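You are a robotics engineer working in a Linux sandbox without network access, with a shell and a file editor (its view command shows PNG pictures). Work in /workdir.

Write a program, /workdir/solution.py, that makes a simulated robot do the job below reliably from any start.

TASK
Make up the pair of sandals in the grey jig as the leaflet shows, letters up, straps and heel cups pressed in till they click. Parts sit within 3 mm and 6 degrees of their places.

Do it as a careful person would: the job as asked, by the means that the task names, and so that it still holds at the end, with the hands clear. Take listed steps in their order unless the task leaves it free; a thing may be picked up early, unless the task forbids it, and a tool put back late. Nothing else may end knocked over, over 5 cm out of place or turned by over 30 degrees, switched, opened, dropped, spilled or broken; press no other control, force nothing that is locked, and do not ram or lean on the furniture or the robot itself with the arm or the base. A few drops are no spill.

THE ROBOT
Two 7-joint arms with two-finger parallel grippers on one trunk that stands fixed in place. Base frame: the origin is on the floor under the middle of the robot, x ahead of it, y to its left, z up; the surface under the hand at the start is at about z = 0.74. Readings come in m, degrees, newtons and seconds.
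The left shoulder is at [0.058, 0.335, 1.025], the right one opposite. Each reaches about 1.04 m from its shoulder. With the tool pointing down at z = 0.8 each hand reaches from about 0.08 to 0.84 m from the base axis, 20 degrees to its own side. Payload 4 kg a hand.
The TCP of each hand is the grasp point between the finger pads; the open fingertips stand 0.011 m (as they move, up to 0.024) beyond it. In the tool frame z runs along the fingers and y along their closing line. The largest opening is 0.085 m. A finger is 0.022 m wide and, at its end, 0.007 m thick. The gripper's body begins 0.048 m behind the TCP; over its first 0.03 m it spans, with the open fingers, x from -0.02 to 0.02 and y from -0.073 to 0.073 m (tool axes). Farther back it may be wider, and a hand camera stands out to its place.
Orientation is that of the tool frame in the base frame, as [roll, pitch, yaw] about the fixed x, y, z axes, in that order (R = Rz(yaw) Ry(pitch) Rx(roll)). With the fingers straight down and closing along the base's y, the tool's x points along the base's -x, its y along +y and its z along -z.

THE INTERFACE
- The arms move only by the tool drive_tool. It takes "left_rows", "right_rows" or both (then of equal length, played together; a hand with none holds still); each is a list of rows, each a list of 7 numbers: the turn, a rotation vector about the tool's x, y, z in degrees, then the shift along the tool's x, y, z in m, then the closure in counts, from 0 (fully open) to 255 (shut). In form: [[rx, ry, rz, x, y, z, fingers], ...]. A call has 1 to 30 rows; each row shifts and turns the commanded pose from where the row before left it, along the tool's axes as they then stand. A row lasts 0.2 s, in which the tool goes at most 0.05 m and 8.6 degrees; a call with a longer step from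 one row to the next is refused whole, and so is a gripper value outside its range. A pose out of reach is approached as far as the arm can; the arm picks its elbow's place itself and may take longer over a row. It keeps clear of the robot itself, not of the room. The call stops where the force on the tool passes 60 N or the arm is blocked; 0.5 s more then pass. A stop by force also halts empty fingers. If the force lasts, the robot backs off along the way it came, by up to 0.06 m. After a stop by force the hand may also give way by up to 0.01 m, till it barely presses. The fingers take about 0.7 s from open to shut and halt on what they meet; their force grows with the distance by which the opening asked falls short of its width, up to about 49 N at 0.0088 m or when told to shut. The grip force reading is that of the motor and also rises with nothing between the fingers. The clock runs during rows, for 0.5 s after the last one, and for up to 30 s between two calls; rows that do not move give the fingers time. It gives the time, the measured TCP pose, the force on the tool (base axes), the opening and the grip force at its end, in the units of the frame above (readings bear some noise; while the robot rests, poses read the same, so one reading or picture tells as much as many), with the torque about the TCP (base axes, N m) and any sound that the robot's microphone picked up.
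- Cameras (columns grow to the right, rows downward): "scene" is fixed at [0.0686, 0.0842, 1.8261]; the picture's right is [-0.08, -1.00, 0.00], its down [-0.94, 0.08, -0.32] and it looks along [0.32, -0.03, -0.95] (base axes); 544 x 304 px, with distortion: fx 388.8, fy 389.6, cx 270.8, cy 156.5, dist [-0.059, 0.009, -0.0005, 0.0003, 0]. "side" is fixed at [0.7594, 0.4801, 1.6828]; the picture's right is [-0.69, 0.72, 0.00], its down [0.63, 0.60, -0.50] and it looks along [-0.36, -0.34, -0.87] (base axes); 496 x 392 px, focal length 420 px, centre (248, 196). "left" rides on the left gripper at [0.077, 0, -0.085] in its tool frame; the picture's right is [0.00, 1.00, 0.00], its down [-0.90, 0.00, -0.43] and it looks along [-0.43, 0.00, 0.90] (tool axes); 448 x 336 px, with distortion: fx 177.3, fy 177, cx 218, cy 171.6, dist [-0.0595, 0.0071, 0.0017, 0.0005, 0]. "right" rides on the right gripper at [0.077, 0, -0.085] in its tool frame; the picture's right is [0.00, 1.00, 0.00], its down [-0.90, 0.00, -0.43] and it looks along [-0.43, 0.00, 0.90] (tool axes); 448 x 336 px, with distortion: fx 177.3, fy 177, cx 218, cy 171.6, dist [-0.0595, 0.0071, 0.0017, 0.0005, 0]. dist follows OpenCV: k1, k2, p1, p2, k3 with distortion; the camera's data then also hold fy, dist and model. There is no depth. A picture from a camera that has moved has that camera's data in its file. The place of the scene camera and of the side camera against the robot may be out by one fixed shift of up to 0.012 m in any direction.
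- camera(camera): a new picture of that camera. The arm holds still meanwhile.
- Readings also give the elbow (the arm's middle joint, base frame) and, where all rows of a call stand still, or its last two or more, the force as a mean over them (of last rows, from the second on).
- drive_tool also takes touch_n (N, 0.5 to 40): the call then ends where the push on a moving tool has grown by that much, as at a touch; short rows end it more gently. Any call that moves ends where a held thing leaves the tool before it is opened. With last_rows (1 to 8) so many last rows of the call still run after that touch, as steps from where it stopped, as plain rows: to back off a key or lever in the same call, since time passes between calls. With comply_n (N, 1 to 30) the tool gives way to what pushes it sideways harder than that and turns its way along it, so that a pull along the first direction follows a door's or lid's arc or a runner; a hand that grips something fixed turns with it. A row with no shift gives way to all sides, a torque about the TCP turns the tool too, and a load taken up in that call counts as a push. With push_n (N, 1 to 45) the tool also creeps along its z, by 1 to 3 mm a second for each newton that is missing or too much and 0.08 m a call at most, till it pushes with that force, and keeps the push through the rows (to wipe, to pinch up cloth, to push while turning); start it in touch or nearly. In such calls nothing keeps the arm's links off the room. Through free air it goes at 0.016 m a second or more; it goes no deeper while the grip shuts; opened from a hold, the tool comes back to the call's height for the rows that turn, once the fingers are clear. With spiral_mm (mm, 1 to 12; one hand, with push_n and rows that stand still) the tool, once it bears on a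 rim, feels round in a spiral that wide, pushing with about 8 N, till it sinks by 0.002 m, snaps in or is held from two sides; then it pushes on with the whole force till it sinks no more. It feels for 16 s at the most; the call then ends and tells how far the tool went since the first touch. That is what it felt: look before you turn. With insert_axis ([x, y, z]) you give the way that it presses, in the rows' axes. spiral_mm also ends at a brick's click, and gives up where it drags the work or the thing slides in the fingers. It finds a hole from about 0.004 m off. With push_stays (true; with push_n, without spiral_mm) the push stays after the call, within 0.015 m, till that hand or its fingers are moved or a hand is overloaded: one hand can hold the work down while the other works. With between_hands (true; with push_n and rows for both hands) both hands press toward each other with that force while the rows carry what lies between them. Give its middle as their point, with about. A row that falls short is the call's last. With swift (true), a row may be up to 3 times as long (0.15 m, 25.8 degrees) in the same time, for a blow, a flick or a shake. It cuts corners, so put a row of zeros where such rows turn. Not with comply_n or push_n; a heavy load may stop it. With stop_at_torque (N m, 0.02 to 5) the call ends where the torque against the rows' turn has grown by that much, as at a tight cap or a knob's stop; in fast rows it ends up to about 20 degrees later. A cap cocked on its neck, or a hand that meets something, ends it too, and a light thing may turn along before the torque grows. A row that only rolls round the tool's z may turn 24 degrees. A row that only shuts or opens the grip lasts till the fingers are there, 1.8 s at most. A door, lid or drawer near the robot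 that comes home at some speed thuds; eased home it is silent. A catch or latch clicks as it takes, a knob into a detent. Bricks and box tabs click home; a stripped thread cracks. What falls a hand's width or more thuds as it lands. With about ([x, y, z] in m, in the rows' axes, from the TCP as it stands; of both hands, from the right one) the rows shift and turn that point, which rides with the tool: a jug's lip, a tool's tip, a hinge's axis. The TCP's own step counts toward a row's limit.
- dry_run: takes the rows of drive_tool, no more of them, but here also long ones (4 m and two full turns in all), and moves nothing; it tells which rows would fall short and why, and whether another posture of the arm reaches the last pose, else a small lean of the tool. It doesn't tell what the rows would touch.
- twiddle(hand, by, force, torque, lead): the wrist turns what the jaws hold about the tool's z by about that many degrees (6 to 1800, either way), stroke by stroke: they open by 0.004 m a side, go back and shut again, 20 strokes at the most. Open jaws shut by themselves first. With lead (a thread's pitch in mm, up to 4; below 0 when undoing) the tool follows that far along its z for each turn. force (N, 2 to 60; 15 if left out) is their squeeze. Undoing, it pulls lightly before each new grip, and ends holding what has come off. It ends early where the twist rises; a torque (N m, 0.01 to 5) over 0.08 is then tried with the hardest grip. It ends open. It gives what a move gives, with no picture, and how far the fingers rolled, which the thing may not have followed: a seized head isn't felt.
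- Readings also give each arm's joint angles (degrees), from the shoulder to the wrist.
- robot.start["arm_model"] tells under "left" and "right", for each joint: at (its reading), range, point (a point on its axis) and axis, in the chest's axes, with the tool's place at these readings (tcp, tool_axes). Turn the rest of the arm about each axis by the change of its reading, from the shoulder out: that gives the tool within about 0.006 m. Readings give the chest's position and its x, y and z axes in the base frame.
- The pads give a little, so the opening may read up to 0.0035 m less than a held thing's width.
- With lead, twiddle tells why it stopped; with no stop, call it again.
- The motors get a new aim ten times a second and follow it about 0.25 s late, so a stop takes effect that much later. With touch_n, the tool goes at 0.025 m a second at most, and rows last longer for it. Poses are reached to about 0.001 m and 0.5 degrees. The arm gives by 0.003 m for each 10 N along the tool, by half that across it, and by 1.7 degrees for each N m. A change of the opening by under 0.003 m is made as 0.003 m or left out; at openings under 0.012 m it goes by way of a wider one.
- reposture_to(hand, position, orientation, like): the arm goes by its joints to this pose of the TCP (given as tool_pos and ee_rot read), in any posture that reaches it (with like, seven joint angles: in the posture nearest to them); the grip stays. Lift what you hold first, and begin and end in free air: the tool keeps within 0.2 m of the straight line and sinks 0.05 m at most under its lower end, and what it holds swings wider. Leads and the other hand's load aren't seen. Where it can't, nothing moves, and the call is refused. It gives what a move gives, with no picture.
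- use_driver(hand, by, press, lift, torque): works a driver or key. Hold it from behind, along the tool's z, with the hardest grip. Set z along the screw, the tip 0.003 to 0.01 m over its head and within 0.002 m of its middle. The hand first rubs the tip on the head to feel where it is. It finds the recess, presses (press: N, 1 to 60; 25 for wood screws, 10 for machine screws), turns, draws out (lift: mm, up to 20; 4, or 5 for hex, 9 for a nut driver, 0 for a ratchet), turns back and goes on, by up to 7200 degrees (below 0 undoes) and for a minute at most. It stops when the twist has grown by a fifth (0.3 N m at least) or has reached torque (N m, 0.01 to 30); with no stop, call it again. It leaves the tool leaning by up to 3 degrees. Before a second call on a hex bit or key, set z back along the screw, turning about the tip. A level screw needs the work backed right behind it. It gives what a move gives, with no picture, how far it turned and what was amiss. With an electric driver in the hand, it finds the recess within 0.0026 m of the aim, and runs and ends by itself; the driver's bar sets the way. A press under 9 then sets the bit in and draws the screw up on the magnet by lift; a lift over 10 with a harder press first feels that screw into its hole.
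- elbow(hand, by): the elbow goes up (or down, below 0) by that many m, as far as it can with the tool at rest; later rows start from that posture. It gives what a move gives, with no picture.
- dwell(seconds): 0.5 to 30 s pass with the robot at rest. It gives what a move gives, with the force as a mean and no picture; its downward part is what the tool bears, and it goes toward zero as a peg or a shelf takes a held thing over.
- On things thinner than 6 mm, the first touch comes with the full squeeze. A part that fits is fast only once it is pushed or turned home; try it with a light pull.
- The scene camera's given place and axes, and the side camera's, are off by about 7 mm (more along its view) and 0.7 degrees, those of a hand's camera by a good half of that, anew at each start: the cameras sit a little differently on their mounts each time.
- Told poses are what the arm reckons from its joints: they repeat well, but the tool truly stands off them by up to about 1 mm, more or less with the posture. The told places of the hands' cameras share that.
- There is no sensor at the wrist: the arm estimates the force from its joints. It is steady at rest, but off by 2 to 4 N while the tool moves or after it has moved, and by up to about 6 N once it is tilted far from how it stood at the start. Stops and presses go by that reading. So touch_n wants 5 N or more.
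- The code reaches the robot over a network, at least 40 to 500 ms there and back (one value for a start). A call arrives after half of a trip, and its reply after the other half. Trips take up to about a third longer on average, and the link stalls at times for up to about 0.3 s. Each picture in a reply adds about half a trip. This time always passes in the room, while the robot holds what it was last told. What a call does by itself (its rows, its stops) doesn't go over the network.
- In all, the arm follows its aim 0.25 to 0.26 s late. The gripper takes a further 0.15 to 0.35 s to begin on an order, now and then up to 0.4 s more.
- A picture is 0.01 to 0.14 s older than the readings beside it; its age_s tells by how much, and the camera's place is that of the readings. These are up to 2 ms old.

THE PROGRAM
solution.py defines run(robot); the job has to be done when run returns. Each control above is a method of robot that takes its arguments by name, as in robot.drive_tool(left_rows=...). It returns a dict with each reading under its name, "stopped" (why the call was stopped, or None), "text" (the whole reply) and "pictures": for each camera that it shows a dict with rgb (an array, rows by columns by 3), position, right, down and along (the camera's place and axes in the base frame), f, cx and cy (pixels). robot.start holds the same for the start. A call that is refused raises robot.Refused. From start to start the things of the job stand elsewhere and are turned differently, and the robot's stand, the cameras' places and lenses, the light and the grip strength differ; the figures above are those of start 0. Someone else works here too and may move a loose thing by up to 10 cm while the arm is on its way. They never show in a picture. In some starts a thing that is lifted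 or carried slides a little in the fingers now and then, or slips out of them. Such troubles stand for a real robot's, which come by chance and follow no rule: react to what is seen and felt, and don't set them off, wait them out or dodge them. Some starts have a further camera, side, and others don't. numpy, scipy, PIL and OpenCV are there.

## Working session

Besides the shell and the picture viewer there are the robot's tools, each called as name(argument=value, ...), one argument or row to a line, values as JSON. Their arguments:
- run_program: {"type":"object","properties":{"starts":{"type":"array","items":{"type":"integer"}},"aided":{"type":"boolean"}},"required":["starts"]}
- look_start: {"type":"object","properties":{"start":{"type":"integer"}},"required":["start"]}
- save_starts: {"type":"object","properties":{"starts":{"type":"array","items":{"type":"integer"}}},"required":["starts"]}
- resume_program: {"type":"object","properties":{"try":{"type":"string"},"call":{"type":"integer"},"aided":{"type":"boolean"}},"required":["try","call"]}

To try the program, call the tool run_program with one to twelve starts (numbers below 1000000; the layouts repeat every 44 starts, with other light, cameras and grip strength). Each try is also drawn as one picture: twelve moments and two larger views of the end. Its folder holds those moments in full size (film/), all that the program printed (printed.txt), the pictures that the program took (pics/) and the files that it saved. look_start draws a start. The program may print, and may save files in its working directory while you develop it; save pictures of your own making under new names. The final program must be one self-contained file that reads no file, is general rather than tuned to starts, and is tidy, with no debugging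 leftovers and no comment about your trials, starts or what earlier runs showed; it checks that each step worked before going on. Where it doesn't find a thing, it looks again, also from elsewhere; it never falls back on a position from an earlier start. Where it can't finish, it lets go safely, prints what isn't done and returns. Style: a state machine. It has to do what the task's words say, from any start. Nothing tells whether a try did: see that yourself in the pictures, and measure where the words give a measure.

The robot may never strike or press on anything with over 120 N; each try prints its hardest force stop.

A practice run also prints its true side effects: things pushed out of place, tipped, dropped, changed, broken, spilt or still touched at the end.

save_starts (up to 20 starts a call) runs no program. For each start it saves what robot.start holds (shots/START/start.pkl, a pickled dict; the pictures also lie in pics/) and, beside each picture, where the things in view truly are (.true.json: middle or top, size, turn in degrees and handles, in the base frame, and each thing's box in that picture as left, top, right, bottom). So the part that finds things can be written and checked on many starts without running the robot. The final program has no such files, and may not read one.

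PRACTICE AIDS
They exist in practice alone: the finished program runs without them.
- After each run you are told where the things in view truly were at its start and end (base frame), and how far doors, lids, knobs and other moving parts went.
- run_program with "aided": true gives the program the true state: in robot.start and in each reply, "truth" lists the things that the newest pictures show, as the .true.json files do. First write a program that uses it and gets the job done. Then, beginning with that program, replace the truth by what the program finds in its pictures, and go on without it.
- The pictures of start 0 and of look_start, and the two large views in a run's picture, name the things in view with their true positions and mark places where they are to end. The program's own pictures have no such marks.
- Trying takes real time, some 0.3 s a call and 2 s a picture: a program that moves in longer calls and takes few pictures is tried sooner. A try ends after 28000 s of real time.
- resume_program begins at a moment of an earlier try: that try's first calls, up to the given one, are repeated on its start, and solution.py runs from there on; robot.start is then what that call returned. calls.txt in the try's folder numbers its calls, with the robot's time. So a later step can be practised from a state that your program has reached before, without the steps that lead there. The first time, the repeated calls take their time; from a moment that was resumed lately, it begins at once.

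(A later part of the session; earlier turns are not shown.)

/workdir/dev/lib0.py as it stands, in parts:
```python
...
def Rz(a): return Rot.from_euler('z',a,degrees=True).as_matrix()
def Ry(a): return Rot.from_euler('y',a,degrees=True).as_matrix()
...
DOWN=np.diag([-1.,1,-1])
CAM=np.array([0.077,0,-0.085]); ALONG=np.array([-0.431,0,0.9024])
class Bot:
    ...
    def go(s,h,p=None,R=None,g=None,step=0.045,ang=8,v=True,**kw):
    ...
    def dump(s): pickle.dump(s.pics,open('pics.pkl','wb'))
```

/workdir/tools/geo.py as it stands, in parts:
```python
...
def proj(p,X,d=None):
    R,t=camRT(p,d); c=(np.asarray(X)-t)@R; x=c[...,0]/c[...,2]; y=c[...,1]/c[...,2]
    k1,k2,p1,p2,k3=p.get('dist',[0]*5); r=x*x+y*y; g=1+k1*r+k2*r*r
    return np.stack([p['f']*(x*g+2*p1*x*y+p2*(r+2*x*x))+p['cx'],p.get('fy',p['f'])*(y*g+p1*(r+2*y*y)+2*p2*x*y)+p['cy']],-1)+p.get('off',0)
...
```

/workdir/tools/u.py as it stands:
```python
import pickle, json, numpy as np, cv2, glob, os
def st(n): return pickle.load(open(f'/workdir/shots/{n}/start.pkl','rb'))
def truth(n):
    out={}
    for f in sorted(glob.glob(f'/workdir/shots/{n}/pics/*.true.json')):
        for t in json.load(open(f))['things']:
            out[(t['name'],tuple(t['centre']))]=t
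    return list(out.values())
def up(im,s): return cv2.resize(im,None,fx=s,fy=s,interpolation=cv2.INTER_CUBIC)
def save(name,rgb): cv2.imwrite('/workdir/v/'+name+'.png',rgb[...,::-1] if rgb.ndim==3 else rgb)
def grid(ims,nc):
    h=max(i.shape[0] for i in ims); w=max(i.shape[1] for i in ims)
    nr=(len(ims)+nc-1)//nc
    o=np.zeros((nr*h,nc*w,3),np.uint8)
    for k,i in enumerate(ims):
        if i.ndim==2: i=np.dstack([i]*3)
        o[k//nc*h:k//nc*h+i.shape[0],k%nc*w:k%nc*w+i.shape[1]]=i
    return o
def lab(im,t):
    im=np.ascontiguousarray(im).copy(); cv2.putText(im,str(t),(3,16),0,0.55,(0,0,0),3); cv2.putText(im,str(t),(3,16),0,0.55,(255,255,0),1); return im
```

View /workdir/v/a.png

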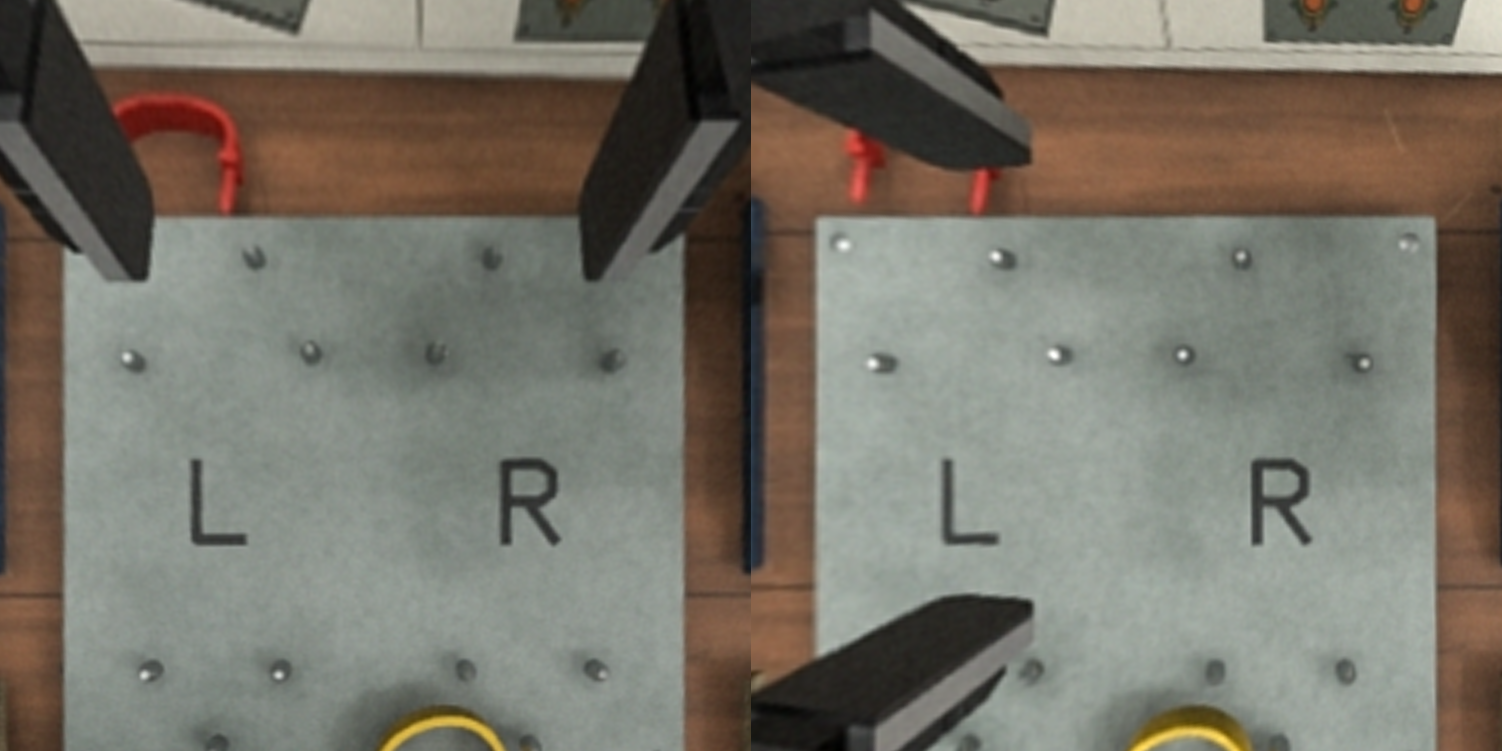

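View /workdir/v/b.png

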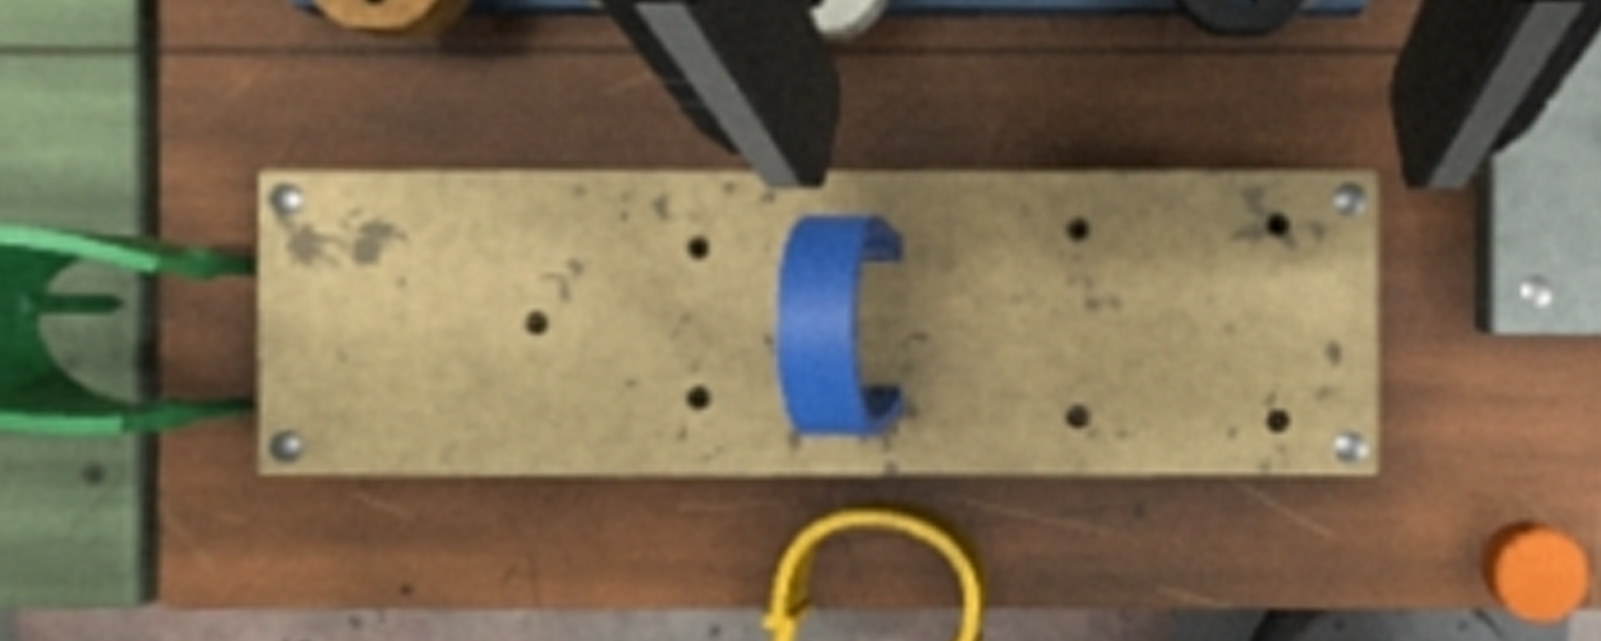

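```bash
cd /workdir
cat > dev/lib1.py <<'E'
_a=np.radians(25.5); MOUNT=np.array([[0,1,0],[-np.cos(_a),0,-np.sin(_a)],[-np.sin(_a),0,np.cos(_a)]]).T
def tip(w): return 0.011+np.sqrt(0.0575**2-(w/2-0.0055)**2)-0.044
def cnt(w): return float(np.clip(228*(1-w/0.085),0,255))
class Bot2(Bot):
    def __init__(s,robot):
        s.bias={h:np.zeros(3) for h in('left','right')}; Bot.__init__(s,robot)
        if 'left_tool_pos' not in s.last: s.last=robot.dwell(seconds=0.5)
        for h in s.bias:
            p=robot.camera(camera=h)['pictures'][h]; R=np.array([p['right'],p['down'],p['along']]).T@MOUNT.T
            s.bias[h]=p['position']-R@CAM-s.pose(h)[0]
    def pose(s,h):
        p,R=Bot.pose(s,h); return p+s.bias[h],R
    def say(s,h,tag):
        L=s.last; extra=[l for l in L['text'].split('\n') if not l.startswith(('left','right','chest','time'))]
        print(tag,'t',L['time'],np.round((s.pose(h)[0]-s.B)*1000,1),'F',L[h+'_contact_force'],'w',L[h+'_width'],L[h+'_grasp_force'],*extra)
    def mv(s,h,p=None,R=None,g=None,tag=None,**kw):
        s.cmd[h]=s.pose(h); s.go(h,None if p is None else s.B+p,R,g,v=False,**kw)
        if tag or s.last['stopped']: s.say(h,tag)
    def grip(s,h,g,tag=None):
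        s.g[h]=g; s.last=s.r.drive_tool(**{h+'_rows':[[0]*6+[g]]*2})
        if tag: s.say(h,tag)
    def tr(s,name,tag=''):
        r=s.r.camera(camera='side') if 0 else s.lastpic
        for t in r.get('truth') or []:
            if name in t['name']: print('   truth',t['name'],np.round((np.array(t['centre'])-s.B)*1000),t['yaw'],t['tilt'])
    def snap(s,c,tag=''):
        s.lastpic=Bot.snap(s,c,tag); return s.lastpic
E
cat > dev/e3.py <<'E'
def run(robot):
    b=Bot2(robot); b.B=np.array([0.485,0.06,0.74]); h='left'; Z=np.array([0,0,1.]); R180=Rz(179.9)@DOWN; R90=Rz(90)@DOWN
    try:
        b.mv('right',[0,-0.17,0.20],Rz(90)@Ry(-64.5)@DOWN)
        b.mv(h,[0,0.06,0.13],DOWN); b.snap('right','g0')
        b.mv(h,[0,0.06,0.13],R90); b.snap('right','g90')
        b.mv(h,[0,-0.05,0.16],R90)
        for g in (0,40,80,120,160,200,220,255,200,120,40,0):
            b.grip(h,g); print(g,b.last['left_width'],b.last['left_grasp_force'],end=' | ')
            if len(b.pics)<8 and g in(0,120,255): b.snap('right','w%d'%g); b.snap('left','w%d'%g)
        print()
        b.mv('right',[0,-0.3,0.25],R90); b.mv(h,[0.05,0.19,0.13],R180)
        def pick(p,R,w,wo,tag):
            p=np.array(p)+Z*tip(w)
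            b.mv(h,[*p[:2],0.13],R,cnt(wo)); b.mv(h,p+Z*0.012,R); b.mv(h,p,R,touch_n=8,step=0.004); b.grip(h,255,tag+' grip'); b.mv(h,p+Z*0.02,R,step=0.005); b.mv(h,[*p[:2],0.13],R,tag=tag+' up'); b.snap(h,tag+' held')
        def put(p,R,w,wo,tag,hover=0.02):
            p=np.array(p)+Z*tip(w)
            b.mv(h,[*p[:2],0.13],R); b.mv(h,p+Z*hover,R); b.mv(h,p+Z*hover,R); b.snap(h,tag+' hover'); b.tr(tag); b.mv(h,p,R,touch_n=8,step=0.002,tag=tag+' down')
            b.grip(h,cnt(wo),tag+' open'); b.mv(h,[*p[:2],0.1],R); b.snap(h,tag+' done'); b.tr(tag)
        Y=0.0623
        pick([0.078,0.19,0.021],R180,0.069,0.082,'left sandal outsole'); put([0.028,Y,0.013],R180,0.069,0.078,'left sandal outsole')
        pick([0.078,0.292,0.021],R180,0.069,0.082,'left sandal midsole'); put([0.028,Y,0.0195],R180,0.069,0.078,'left sandal midsole')
        pick([0.073,0.391,0.021],Rz(-2)@R180,0.069,0.082,'left sandal footbed'); put([0.028,Y,0.0255],R180,0.069,0.078,'left sandal footbed')
        pick([-0.163,0.318,0.004],R180,0.024,0.04,'cushion'); put([-0.064,Y,0.0335],R180,0.024,0.032,'cushion')
        for name,y,x,w,top in(('yellow',0.2295,0.012,0.052,0.037),('blue',0.2795,-0.021,0.047,0.046),('cup',0.335,-0.055,0.045,0.032)):
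            pick([-0.112,y,0.021],R90,w,w+0.012,name); put([x,Y,0.034],R180,w,w+0.01,name,0.025)
            xx=x if name!='cup' else -0.084
            b.mv(h,[xx,Y,0.12],R180,255); b.grip(h,255); b.mv(h,[xx,Y,0.033+top+0.024+0.012],R180)
            b.mv(h,[xx,Y,0.033+top+0.024-0.005],R180,touch_n=5,step=0.002,tag='touch')
            for f in (10,20,30,45):
                b.last=robot.drive_tool(left_rows=[[0]*6+[255]]*5,push_n=f); b.say(h,'push%d'%f)
            b.mv(h,[xx,Y,0.14],R180); b.snap(h,name+' pressed'); b.tr(name)
    finally: b.dump()
E
cat dev/lib0.py dev/lib1.py dev/e3.py > solution.py
```

```text
(no output)
```

run_program(
  starts=[0],
  aided=true,
)

```text
start 0: the program ran to its end; ended at 218 s after 163 calls; force stops 0; side effects: none; picture: runs/007_start0/film.png
truly, at the start (base frame, m): left sandal outsole middle [0.535, 0.25, 0.77], turned 0.0 degrees; left sandal midsole middle [0.535, 0.352, 0.763], turned 0.0 degrees; left sandal footbed middle [0.53, 0.452, 0.764], turned -2.0 degrees; orange heel cushion middle [0.322, 0.378, 0.745], turned -61.0 degrees; right sandal outsole middle [0.535, -0.13, 0.77], turned 0.0 degrees; right sandal midsole middle [0.535, -0.232, 0.763], turned 0.0 degrees; right sandal footbed middle [0.535, -0.334, 0.764], turned 0.0 degrees; orange heel cushion middle [0.49, -0.032, 0.757], turned -75.0 degrees; red strap middle [0.358, 0.187, 0.747], turned -56.0 degrees; yellow strap middle [0.373, 0.289, 0.77], turned -90.0 degrees; blue strap middle [0.373, 0.338, 0.775], turned -90.0 degrees; green heel cup middle [0.373, 0.405, 0.768], turned -90.0 degrees; red strap middle [0.329, -0.038, 0.747], turned 175.0 degrees; yellow strap middle [0.329, -0.335, 0.758], turned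 -8.0 degrees; blue strap middle [0.373, -0.222, 0.775], turned -90.0 degrees; green heel cup middle [0.373, -0.285, 0.768], turned -90.0 degrees
truly, at the end (base frame, m): left sandal outsole middle [0.485, 0.122, 0.762], turned 0.0 degrees; left sandal midsole middle [0.485, 0.122, 0.761], turned 0.0 degrees; left sandal footbed middle [0.485, 0.122, 0.768], turned 0.0 degrees; orange heel cushion middle [0.422, 0.123, 0.769], turned -63.0 degrees; right sandal outsole middle [0.535, -0.13, 0.77], turned 0.0 degrees; right sandal midsole middle [0.535, -0.232, 0.763], turned 0.0 degrees; right sandal footbed middle [0.535, -0.334, 0.764], turned 0.0 degrees; orange heel cushion middle [0.49, -0.032, 0.757], turned -75.0 degrees; red strap middle [0.358, 0.187, 0.747], turned -56.0 degrees; yellow strap middle [0.498, 0.122, 0.781], turned 0.0 degrees; blue strap middle [0.465, 0.122, 0.785], turned -1.0 degrees; green heel cup middle [0.421, 0.122, 0.778], turned 0.0 degrees; red strap middle [0.329, -0.038, 0.747], turned 175.0 degrees; yellow strap middle [0.329, -0.335, 0.758], turned -8.0 degrees; blue strap middle [0.373, -0.222, 0.775], turned -90.0 degrees; green heel cup middle [0.373, -0.285, 0.768], turned -90.0 degrees
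9 (left hand): the force on the tool changed by as much as was asked; the commanded pose now lies on the row's line, as far along as the tool got
push10 t 140.8 [13.1 61.6 90.1] F [-3.9, -1.0, 10.3] w 0.0 39.4
push20 t 142.5 [12.2 62.3 88.9] F [-7.3, 1.3, 20.5] w 0.0 39.2 heard: snap
push30 t 144.1 [12.2 62.2 88.8] F [-10.0, 2.6, 29.9] w 0.0 39.0
push45 t 145.8 [12.3 62.2 88.7] F [-14.2, 4.8, 44.9] w 0.0 39.4
   truth yellow strap [13. 62. 41.] 0.0 0
   truth yellow strap [-156. -395.   18.] -8.0 69
blue grip t 154.9 [-112.3  279.9   42.8] F [0.9, -0.5, -1.3] w 0.0465 48.2
blue up t 157.4 [-111.3  280.   131.2] F [-1.2, -2.8, 0.0] w 0.0465 47.9
   truth blue strap [-19.  63.  73.] 0.0 3
   truth blue strap [-112. -282.   35.] -90.0 3
blue down t 166.8 [-21.   62.2  56.1] F [-1.6, -0.4, 0.3] w 0.0465 47.7
blue open t 168.3 [-20.9  62.2  56.2] F [-1.5, -0.3, 0.5] w 0.06 0.0
   truth blue strap [-20.  62.  46.] -1.0 0
   truth blue strap [-112. -282.   35.] -90.0 3
touch t 175.8 [-21.   62.5  99.5] F [-0.3, 0.0, 0.8] w 0.0 38.5
push10 t 177.5 [-19.9  61.8  99.2] F [-1.1, -0.3, 9.9] w 0.0 38.9
push20 t 179.1 [-19.1  60.7  98.9] F [-2.8, 0.2, 21.0] w 0.0 39.4
push30 t 180.8 [-20.2  61.9  98. ] F [-5.4, 2.9, 29.9] w 0.0 39.3 heard: snap
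push45 t 182.4 [-20.2  61.9  97.9] F [-9.4, 5.3, 45.6] w 0.0 38.9
   truth blue strap [-20.  62.  45.] -1.0 0
   truth blue strap [-112. -282.   35.] -90.0 3
cup grip t 190.4 [-112.4  335.1   43.5] F [-1.7, -0.3, 2.4] w 0.0432 47.9
cup up t 192.8 [-111.9  334.7  130.6] F [-0.6, -1.3, -1.3] w 0.0432 47.7
   truth green heel cup [-64.  63.  66.] -1.0 1
   truth green heel cup [-112. -345.   28.] -90.0 0
cup down t 202.0 [-55.1  62.3  56. ] F [-1.0, -1.2, -1.9] w 0.0449 48.5
cup open t 203.6 [-55.1  62.3  56.1] F [-1.4, -1.1, -1.7] w 0.0584 0.2
   truth green heel cup [-64.  62.  39.] 0.0 0
   truth green heel cup [-112. -345.   28.] -90.0 0
touch t 210.6 [-84.3  61.9  86.2] F [-1.3, -0.5, 2.1] w 0.0 39.2 stopped in row 9 (left hand): the force on the tool changed by as much as was asked; the commanded pose now lies on the row's line, as far along as the tool got
push10 t 212.2 [-84.1  61.5  86. ] F [-2.9, 0.3, 10.1] w 0.0 39.2
push20 t 213.9 [-84.2  61.5  85.7] F [-5.6, 0.6, 19.4] w 0.0 38.3
push30 t 215.5 [-84.6  61.4  84.3] F [-9.2, 2.7, 29.6] w 0.0 39.7 heard: snap
push45 t 217.2 [-84.6  61.4  84.3] F [-12.4, 4.2, 44.1] w 0.0 39.0
   truth green heel cup [-64.  62.  38.] 0.0 0
   truth green heel cup [-112. -345.   28.] -90.0 0
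```

```bash
cd /workdir/tools; head -c 3500 ../runs/007_start0/printed.txt | grep -v truth | cut -c1-400; python3 -c "
from u import *
P=pickle.load(open('../runs/007_start0/pics.pkl','rb'))
print([(i,p['tag']) for i,p in enumerate(P)][8:])
save('a',grid([lab(P[i]['rgb'][::-1,::-1],P[i]['tag']) for i in (0,1,2,4,6,7,9,15,18,21,29,31)],4))
"
```

```text
0 0.0851 0.0 | 40 0.0725 0.1 | 80 0.0584 0.1 | 120 0.0453 0.0 | 160 0.0313 0.0 | 200 0.0184 0.0 | 220 0.0113 0.2 | 255 0.0 35.1 | 200 0.0179 0.0 | 120 0.0449 0.1 | 40 0.072 0.1 | 0 0.0849 0.1 | 
left sandal outsole grip t 40.0 [ 77.9 190.1  38.8] F [-1.0, -0.1, 2.0] w 0.034 43.6
left sandal outsole up t 42.5 [ 77.4 190.  130.8] F [-0.7, -1.5, -2.2] w 0.034 43.7
left sandal outsole down t 49.5 [28.1 61.9 34.2] F [0.7, 0.3, -0.4] w 0.034 43.8 stopped in row 11 (left hand): the force on the tool changed by as much as was asked; the commanded pose now lies on the row's line, as far along as the tool got
left sandal outsole open t 51.4 [28.2 61.9 34.2] F [1.1, 0.1, -1.0] w 0.0789 0.0
left sandal midsole grip t 58.7 [ 77.5 291.2  39. ] F [0.0, -1.3, 2.6] w 0.0699 48.4
left sandal midsole up t 61.4 [ 77.6 292.  130.6] F [0.1, -1.1, -2.8] w 0.0699 48.7
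left sandal midsole down t 68.3 [28.4 62.2 37.8] F [-3.7, -1.3, 1.3] w 0.0697 47.7
left sandal midsole open t 69.8 [28.6 62.3 36.7] F [-3.2, -1.3, -1.1] w 0.0791 0.1
left sandal footbed grip t 78.0 [ 73.6 391.3  37.9] F [-1.2, -0.2, -1.1] w 0.0697 47.8
left sandal footbed up t 80.4 [ 72.  391.4 129.9] F [-0.7, -0.8, -0.9] w 0.0697 47.9
left sandal footbed down t 88.2 [28.2 62.4 46.3] F [-1.1, -0.8, -1.0] w 0.0692 47.6 stopped in row 11 (left hand): the force on the tool changed by as much as was asked; the commanded pose now lies on the row's line, as far along as the tool got
left sandal footbed open t 89.6 [28.1 62.4 46.2] F [-0.8, -0.6, -1.8] w 0.0791 0.2
cushion grip t 97.2 [-162.8  318.    28. ] F [-0.9, -2.0, -0.5] w 0.0212 49.0
cushion up t 99.9 [-163.5  318.3  130.8] F [-0.1, -0.1, -2.3] w 0.0212 48.5
cushion down t 108.5 [-64.1  62.3  57.1] F [-0.5, -1.4, -0.8] w 0.0212 49.0
cushion open t 109.9 [-64.1  62.3  57.1] F [-0.8, -1.4, -0.7] w 0.038 0.2
yellow grip t 118.5 [-112.   230.4   41.9] F [-1.5, -0.1, -0.6] w 0.0545 48.0
yellow up t 121.7 [-113.3  229.4  129.2] F [-1.0, 0.8, -2.5] w 0.0545 48.8
yellow down t 130.6 [11.5 62.4 54.4] F [-0.8, -1.0, -0.4] w 0.0545 48.7
yellow open t 132.0 [11.5 62.3 54.5] F [-1.3, -1.1, -0.4] w 0.0649 0.0
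touch t 139.2 [11.8 62.1 90.7] F [-2.2, -1.5, 0.5] w 0.0 39.0 stopped in row 9 (left hand): the force on the tool changed by as much as was asked; the commanded pose now lies on the row's line, as far along as the tool got
push10 t 140.8 [13.1 61.6 90.1] F [-3.9, -1.0, 10.3] w 0.0 39.4
push20 t 142.5 [12.2 62.3 88.9] F [-7.3, 1.3, 20.5] w 0.0 39.2 heard: snap
push30 t 144.1 [12.2 62.2 88.8] F [-10.0, 2.6, 29.9] w 0.0 39.0
push45 t 145.8 [12.3 62.2 88.7] F [-14.2, 4.8, 44.9] w 0.0 39.4
blue grip t 154.9 [-112.3  279.9   42.8] F [0.9, -0.5, -1.3] w 0.0465 48.2
blue up t 157.4 [-111.3 
[(8, 'left sandal outsole held'), (9, 'left sandal outsole hover'), (10, 'left sandal outsole done'), (11, 'left sandal midsole held'), (12, 'left sandal midsole hover'), (13, 'left sandal midsole done'), (14, 'left sandal footbed held'), (15, 'left sandal footbed hover'), (16, 'left sandal footbed done'), (17, 'cushion held'), (18, 'cushion hover'), (19, 'cushion done'), (20, 'yellow held'), (21, 'yellow hover'), (22, 'yellow done'), (23, 'yellow pressed'), (24, 'blue held'), (25, 'blue hover'), (26, 'blue done'), (27, 'blue pressed'), (28, 'cup held'), (29, 'cup hover'), (30, 'cup done'), (31, 'cup pressed')]
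```

View /workdir/v/a.png

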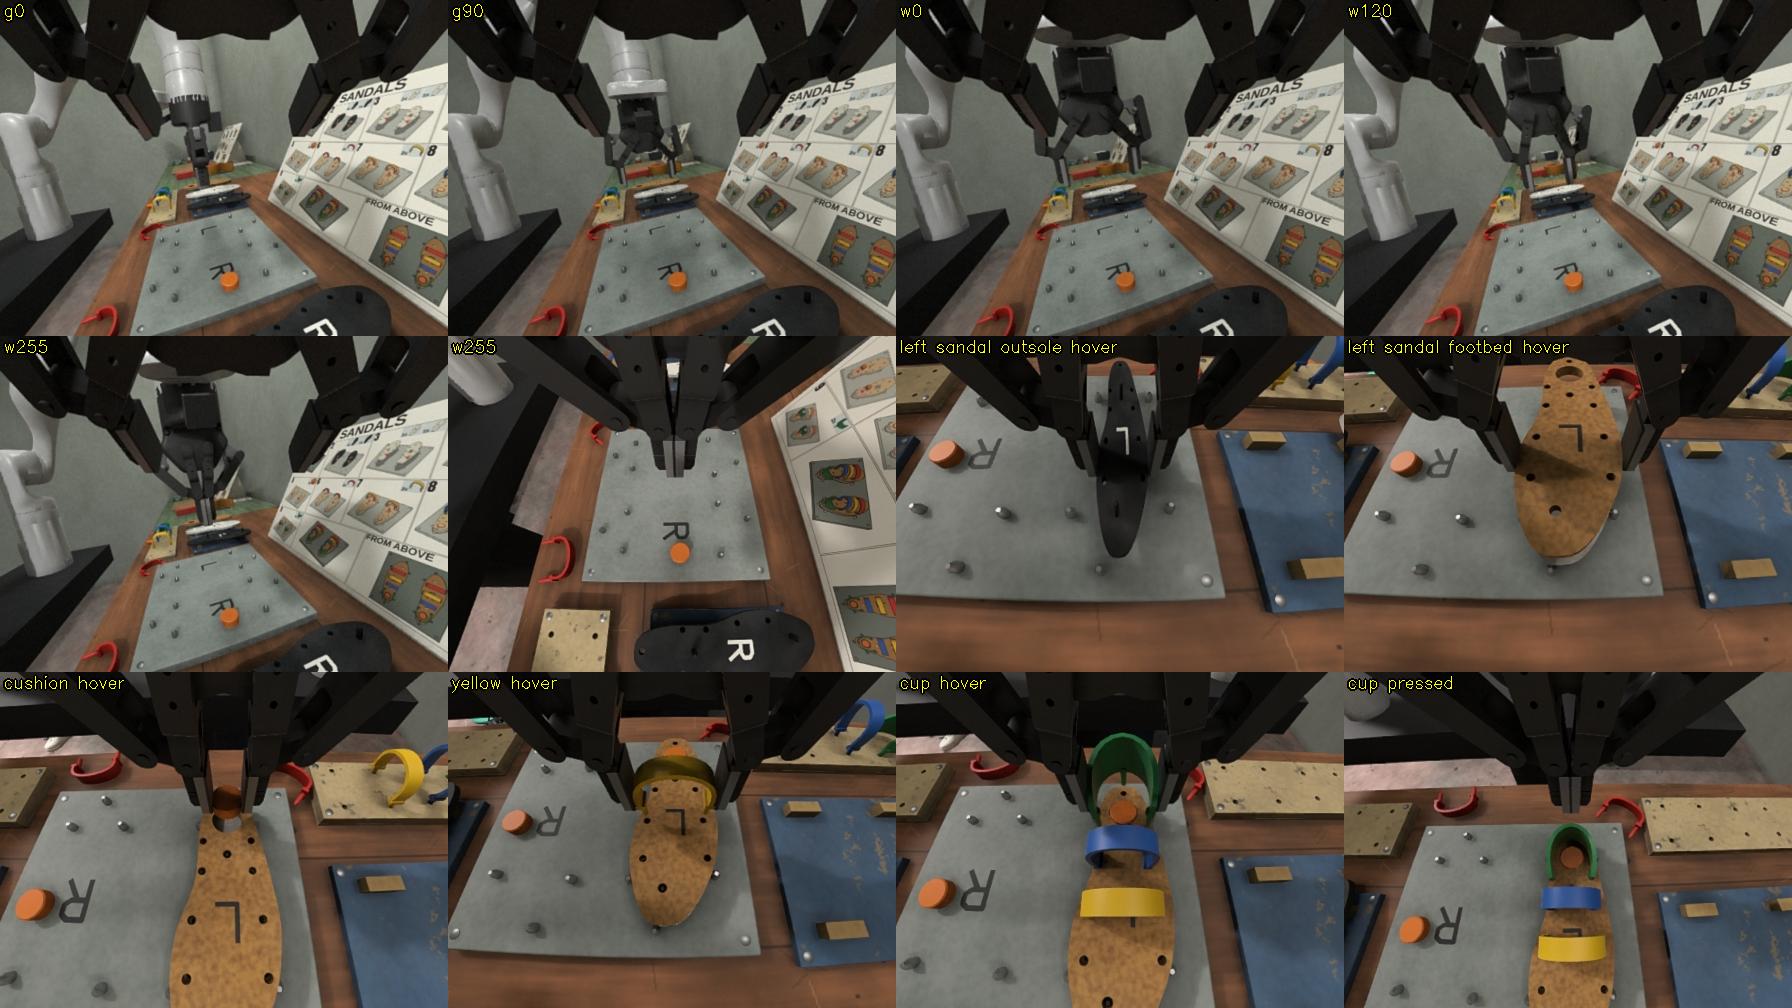

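```bash
cd /workdir/tools
cat > m2.py <<'E'
from geo import *
P=pickle.load(open('../runs/007_start0/pics.pkl','rb'))
def plane(p,ax):
    R=Rot.from_euler('xyz',p['pose_left'][1],degrees=True).as_matrix(); t=np.array(p['pose_left'][0])
    a,z=np.meshgrid(np.arange(-110,110,.5)/1000,np.arange(-260,40,.5)/1000)
    X=t+a[...,None]*R[:,ax]+z[...,None]*R[:,2]; uv=proj(p,X).astype(np.float32)
    im=cv2.remap(p['rgb'],uv[...,0],uv[...,1],cv2.INTER_CUBIC); im=(255*(im/255.)**0.6).astype(np.uint8)
    im[::40,::4]=(255,255,0); im[::4,20::40]=(255,255,0); im[520,::2]=(255,0,0); im[::2,220]=(255,0,0); return im
save('a',np.hstack([plane(P[0],0),plane(P[2],1),plane(P[4],1),plane(P[6],1)]))
E
python3 m2.py
```

```text
(no output)
```

View /workdir/v/a.png

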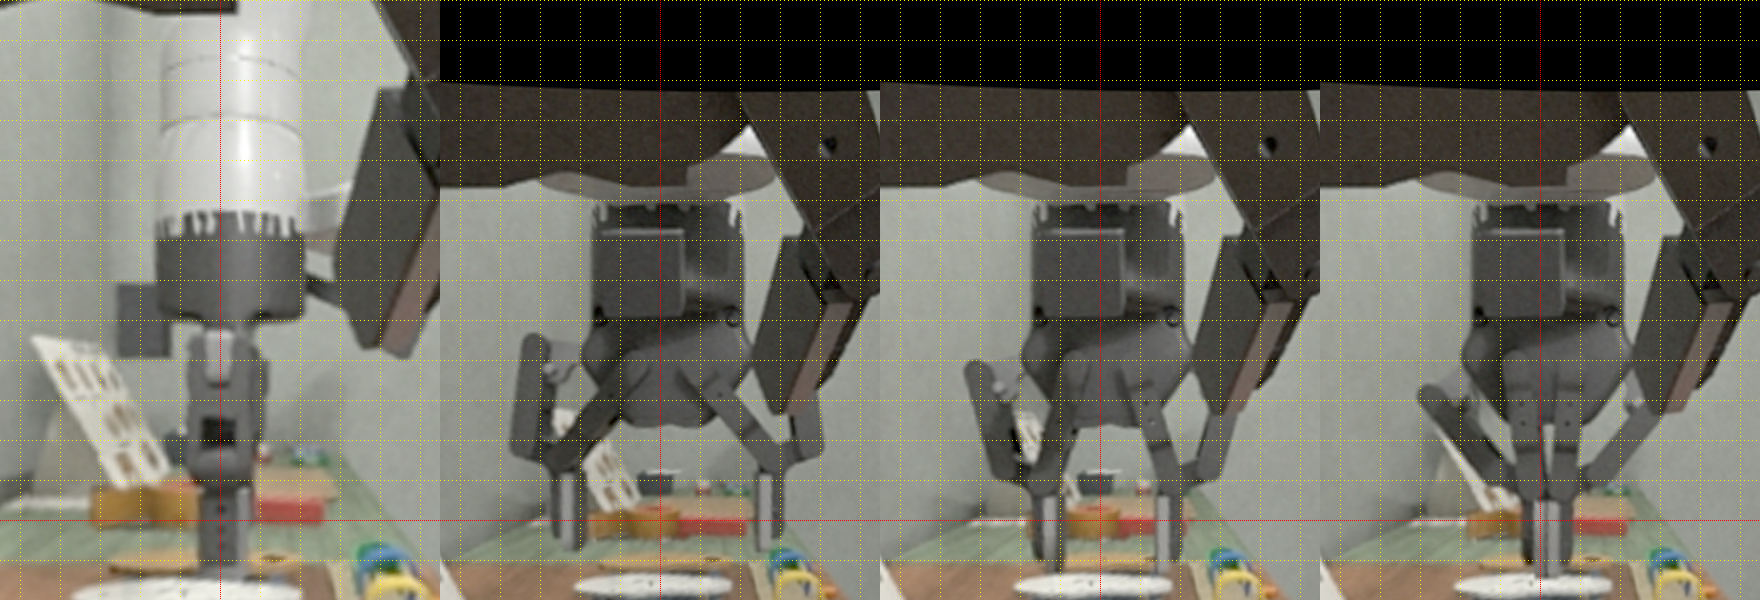

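```bash
cd /workdir
cat > dev/e4.py <<'E'
def run(robot):
    b=Bot2(robot); b.B=np.array([0.485,0.06,0.74]); Z=np.array([0,0,1.]); R180=Rz(179.9)@DOWN
    b.g['left']=255
    try:
        h='left'; b.grip(h,0)
        for p in([0.0,0.23,0.09],[0.0,0.36,0.09],[-0.08,0.30,0.12],[0.06,0.30,0.12]):
            b.mv(h,p,R180); b.snap(h,'rack')
        b.mv(h,[0.05,0.3,0.10],Rz(90)@DOWN); b.snap(h,'rack')
        b.mv(h,[-0.05,0.33,0.30],Rz(90)@DOWN); b.snap(h,'high')
        h='right'
        p0,R0=b.pose(h)
        for rows in ([[0,0,-170,0,0,0,0]],[[0,0,170,0,0,0,0],[0,0,0,0.5,0,0,0],[0,0,0,-0.5,0,0,0]],[[0,0,170,0,0,0,0]],[[0,0,0,0,0.55,0,0]]):
            r=robot.dry_run(right_rows=rows); print({k:v for k,v in r.items() if k not in('truth','pictures')})
        b.mv(h,[-0.15,-0.1,0.14],Rz(-90)@DOWN); b.snap(h,'look'); b.mv(h,[-0.17,-0.13,0.10],Rz(-179)@DOWN); b.snap(h,'look'); b.mv(h,[-0.17,-0.06,0.10],Rz(-179)@DOWN); b.snap(h,'look')
        # strap frame: z to crown, x up
        c=Rz(-5)@[1,0,0]; Rs=np.c_[Z,np.cross(c,Z),c]; ps=np.array([-0.156,-0.098,0.007])-c*0.0043
        t=np.radians(32); tz=-np.array([np.cos(t),0,np.sin(t)]); tx=np.array([-np.sin(t),0,np.cos(t)]); Rg=np.c_[tx,np.cross(tz,tx),tz]
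        c1=np.array([-0.006,0,0.011]); pg=c1-0.011*tx-tip(0.056)*tz
        R=Rs@Rg; p=ps+Rs@pg
        b.mv(h,p+Z*0.08,R,255*(1-0.066/0.085)); b.mv(h,p+Z*0.02,R,tag='pre'); b.snap(h,'pre'); b.mv(h,p,R,touch_n=10,step=0.004); b.grip(h,255,'grip'); b.snap(h,'grip'); print(b.last['right_joint angles'])
        b.mv(h,p+Z*0.02,R,step=0.005); b.mv(h,p+Z*0.12,R,tag='up'); b.snap(h,'held'); b.tr('red')
        # into the right holder, approaching from the middle
        Rt=Rz(-90); pt=np.array([-0.112,-0.1805,0.015]); R2=Rt@Rg; p2=pt+Rt@pg
        b.mv(h,p+Z*0.15,Rz(-179)@DOWN); b.snap(h,'held')
        b.mv(h,p+Z*0.15,Rz(180)@Rg,tag='turned'); b.snap(h,'held'); b.tr('red'); print(b.last['right_joint angles'])
        Rt=Rz(90); R2=Rt@Rg; p2=pt+Rt@pg
        b.mv(h,p2+Z*0.12,R2,tag='over');  print(b.last['right_joint angles']); b.mv(h,p2+Z*0.025,R2); b.mv(h,p2+Z*0.025,R2,tag='hover'); b.snap(h,'hover'); b.tr('red')
        b.mv(h,p2+Z*0.009,R2,touch_n=10,step=0.002,tag='in'); b.grip(h,255*(1-0.066/0.085),'open'); b.mv(h,p2+Z*0.05,R2); b.snap(h,'done'); b.tr('red')
        b.mv(h,[-0.1,-0.2,0.15],R2); b.mv(h,[-0.1,-0.2,0.15],Rz(-179)@DOWN)
        for p in([-0.12,-0.25,0.11],[-0.14,-0.42,0.11],[-0.16,-0.34,0.11],[0.0,-0.35,0.08],[0.03,-0.292,0.08],[0.0,-0.22,0.08],[-0.02,-0.06,0.12]):
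            b.mv(h,p,Rz(-179)@DOWN); b.snap(h,'right')
        b.mv(h,[0.05,-0.25,0.10],Rz(-90)@DOWN); b.snap(h,'right'); b.mv(h,[0.05,-0.3,0.10],Rz(-20)@DOWN); b.snap(h,'right'); b.mv(h,[0.0,-0.3,0.3],Rz(-20)@DOWN); b.snap(h,'high')
    finally: b.dump()
E
cat dev/lib0.py dev/lib1.py dev/e4.py > solution.py; cd tools; python3 -c "
from u import *
save('a',grid([lab(st(n)['pictures']['left' if n%2 else 'right']['rgb'][:150,70:370],n) for n in range(42)],6))
"
```

```text
(no output)
```

resume_program(
  try="runs/007_start0",
  call=163,
  aided=true,
)

```text
start 0: the program ran to its end; ended at 295 s after 68 calls; force stops 0; side effects: none; picture: runs/008_start0/film.png
truly, at the start (base frame, m): left sandal outsole middle [0.535, 0.25, 0.77], turned 0.0 degrees; left sandal midsole middle [0.535, 0.352, 0.763], turned 0.0 degrees; left sandal footbed middle [0.53, 0.452, 0.764], turned -2.0 degrees; orange heel cushion middle [0.322, 0.378, 0.745], turned -61.0 degrees; right sandal outsole middle [0.535, -0.13, 0.77], turned 0.0 degrees; right sandal midsole middle [0.535, -0.232, 0.763], turned 0.0 degrees; right sandal footbed middle [0.535, -0.334, 0.764], turned 0.0 degrees; orange heel cushion middle [0.49, -0.032, 0.757], turned -75.0 degrees; red strap middle [0.358, 0.187, 0.747], turned -56.0 degrees; yellow strap middle [0.373, 0.289, 0.77], turned -90.0 degrees; blue strap middle [0.373, 0.338, 0.775], turned -90.0 degrees; green heel cup middle [0.373, 0.405, 0.768], turned -90.0 degrees; red strap middle [0.329, -0.038, 0.747], turned 175.0 degrees; yellow strap middle [0.329, -0.335, 0.758], turned -8.0 degrees; blue strap middle [0.373, -0.222, 0.775], turned -90.0 degrees; green heel cup middle [0.373, -0.285, 0.768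], turned -90.0 degrees
truly, at the end (base frame, m): left sandal outsole middle [0.485, 0.122, 0.762], turned 0.0 degrees; left sandal midsole middle [0.485, 0.122, 0.761], turned 0.0 degrees; left sandal footbed middle [0.485, 0.122, 0.768], turned 0.0 degrees; orange heel cushion middle [0.422, 0.123, 0.769], turned -63.0 degrees; right sandal outsole middle [0.535, -0.13, 0.77], turned 0.0 degrees; right sandal midsole middle [0.535, -0.232, 0.763], turned 0.0 degrees; right sandal footbed middle [0.535, -0.334, 0.764], turned 0.0 degrees; orange heel cushion middle [0.49, -0.032, 0.757], turned -75.0 degrees; red strap middle [0.358, 0.187, 0.747], turned -56.0 degrees; yellow strap middle [0.498, 0.122, 0.781], turned 0.0 degrees; blue strap middle [0.465, 0.122, 0.785], turned -1.0 degrees; green heel cup middle [0.421, 0.122, 0.778], turned 0.0 degrees; red strap middle [0.372, -0.135, 0.762], turned 38.0 degrees; yellow strap middle [0.329, -0.335, 0.758], turned -8.0 degrees; blue strap middle [0.373, -0.222, 0.775], turned -90.0 degrees; green heel cup middle [0.373, -0.285, 0.768], turned -90.0 degrees
{'stopped': None, 'text': 'right hand would fall short: row 1 (row 1: joint 6, 7 at its end (1 is at the shoulder); short by 0.001 m and 170.0 degrees; another posture of the arm reaches the last pose)', 'right hand would fall short': 'row 1 (row 1: joint 6, 7 at its end (1 is at the shoulder); short by 0.001 m and 170.0 degrees; another posture of the arm reaches the last pose)'}
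{'stopped': None, 'text': 'right hand would fall short: row 2 (row 2: joint 4 at its end (1 is at the shoulder); short by 0.012 m and 0.0 degrees; another posture of the arm reaches the last pose)', 'right hand would fall short': 'row 2 (row 2: joint 4 at its end (1 is at the shoulder); short by 0.012 m and 0.0 degrees; another posture of the arm reaches the last pose)'}
{'stopped': None, 'text': 'every row is in reach', 'every row is in reach': ''}
{'stopped': None, 'text': 'right hand would fall short: row 1 (row 1: joint 4 at its end (1 is at the shoulder); short by 0.249 m and 0.0 degrees; another posture of the arm reaches the last pose)', 'right hand would fall short': 'row 1 (row 1: joint 4 at its end (1 is at the shoulder); short by 0.249 m and 0.0 degrees; another posture of the arm reaches the last pose)'}
pre t 248.6 [-148.9  -99.1   42.9] F [-1.1, 2.2, 0.4] w 0.0665 0.1
grip t 252.4 [-148.3  -98.6   24. ] F [-0.1, 1.3, 1.0] w 0.0557 48.7
[-1.8, 78.2, -71.8, 89.7, 44.4, 75.6, -79.7]
up t 255.4 [-147.9  -98.6  144.3] F [-0.9, 1.3, 0.7] w 0.0557 48.5
   truth red strap [-127.  127.    7.] -56.0 90
   truth red strap [-156.  -98.  127.] -162.0 88
turned t 259.7 [-148.3  -98.5  174.1] F [-0.9, -0.4, 1.2] w 0.0557 48.4
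   truth red strap [-127.  127.    7.] -56.0 90
   truth red strap [-131.  -99.  167.] -179.0 17
[51.9, 43.4, -49.7, 134.4, 88.2, 90.3, -167.1]
over t 263.1 [-112.4 -163.6  146.5] F [1.9, 2.9, 1.2] w 0.0557 48.4
[56.6, 55.6, -1.2, 76.6, 28.3, 100.2, -156.6]
hover t 265.2 [-112.1 -164.2   52.4] F [0.2, 2.1, 0.6] w 0.0557 48.5
   truth red strap [-127.  127.    7.] -56.0 90
   truth red strap [-112. -182.   45.] 91.0 17
in t 267.1 [-112.5 -164.2   50.2] F [0.4, 2.4, 2.1] w 0.0557 48.6 stopped in row 5 (right hand): the force on the tool changed by as much as was asked; the commanded pose now lies on the row's line, as far along as the tool got
open t 268.5 [-112.4 -164.2   50.2] F [0.8, 2.4, 1.8] w 0.066 0.1
   truth red strap [-127.  127.    7.] -56.0 90
   truth red strap [-113. -195.   22.] 38.0 90
```

View /workdir/v/a.png

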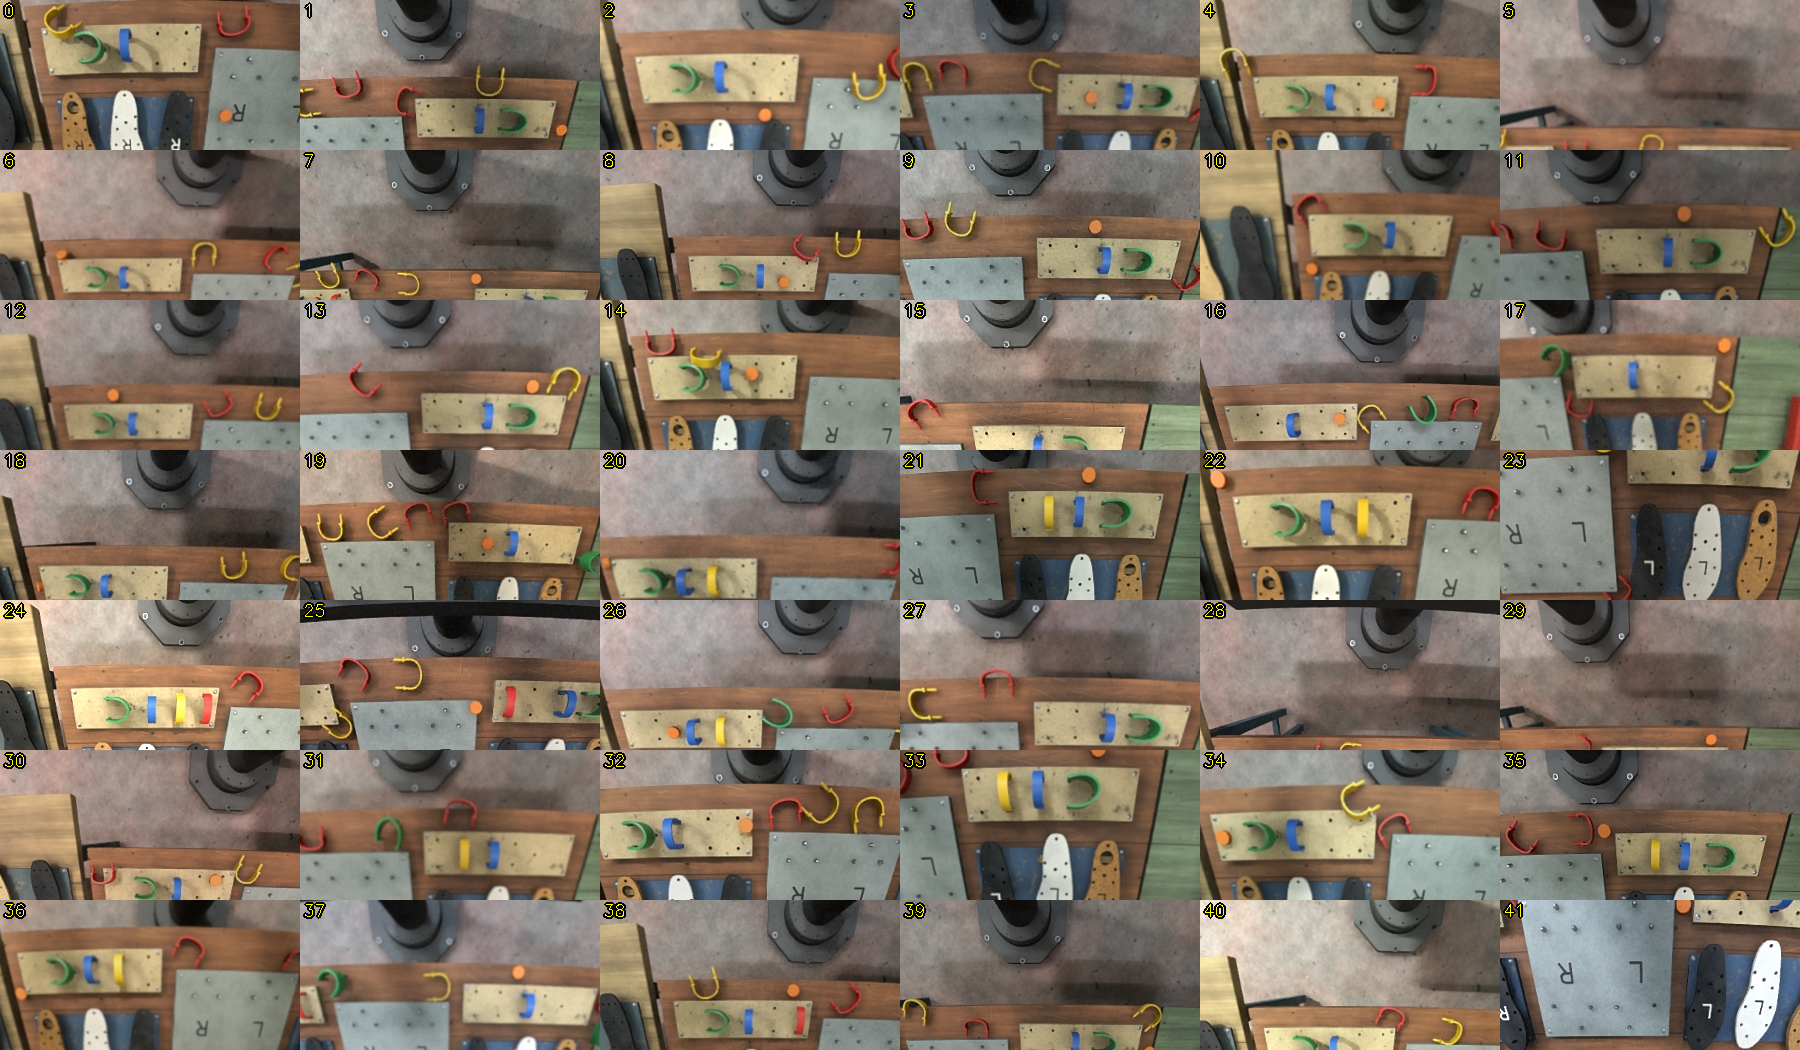

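```bash
cd /workdir/tools; python3 -c "
from geo import *
P=pickle.load(open('../runs/008_start0/pics.pkl','rb'))
print([(i,p['tag']) for i,p in enumerate(P)])
for i in range(8,15): print(P[i]['tag'],[(t['centre'],t['yaw'],t['tilt']) for t in P[i]['truth'] if 'red' in t['name']][-1])
save('a',grid([lab(up(np.ascontiguousarray(P[i]['rgb'][::-1,::-1][60:200,150:310]),2.7),P[i]['tag']) for i in (9,10,11,14)],4))
"
```

```text
[(0, 'rack'), (1, 'rack'), (2, 'rack'), (3, 'rack'), (4, 'rack'), (5, 'high'), (6, 'look'), (7, 'look'), (8, 'look'), (9, 'pre'), (10, 'grip'), (11, 'held'), (12, 'held'), (13, 'held'), (14, 'hover'), (15, 'done'), (16, 'right'), (17, 'right'), (18, 'right'), (19, 'right'), (20, 'right'), (21, 'right'), (22, 'right'), (23, 'right'), (24, 'right'), (25, 'high')]
look ([0.329, -0.038, 0.747], 175.0, 90)
pre ([0.329, -0.038, 0.747], 175.0, 90)
grip ([0.329, -0.038, 0.747], -168.0, 88)
held ([0.329, -0.038, 0.867], -162.0, 88)
held ([0.339, -0.039, 0.895], -178.0, 57)
held ([0.354, -0.039, 0.907], -179.0, 17)
hover ([0.373, -0.122, 0.785], 91.0, 17)
```

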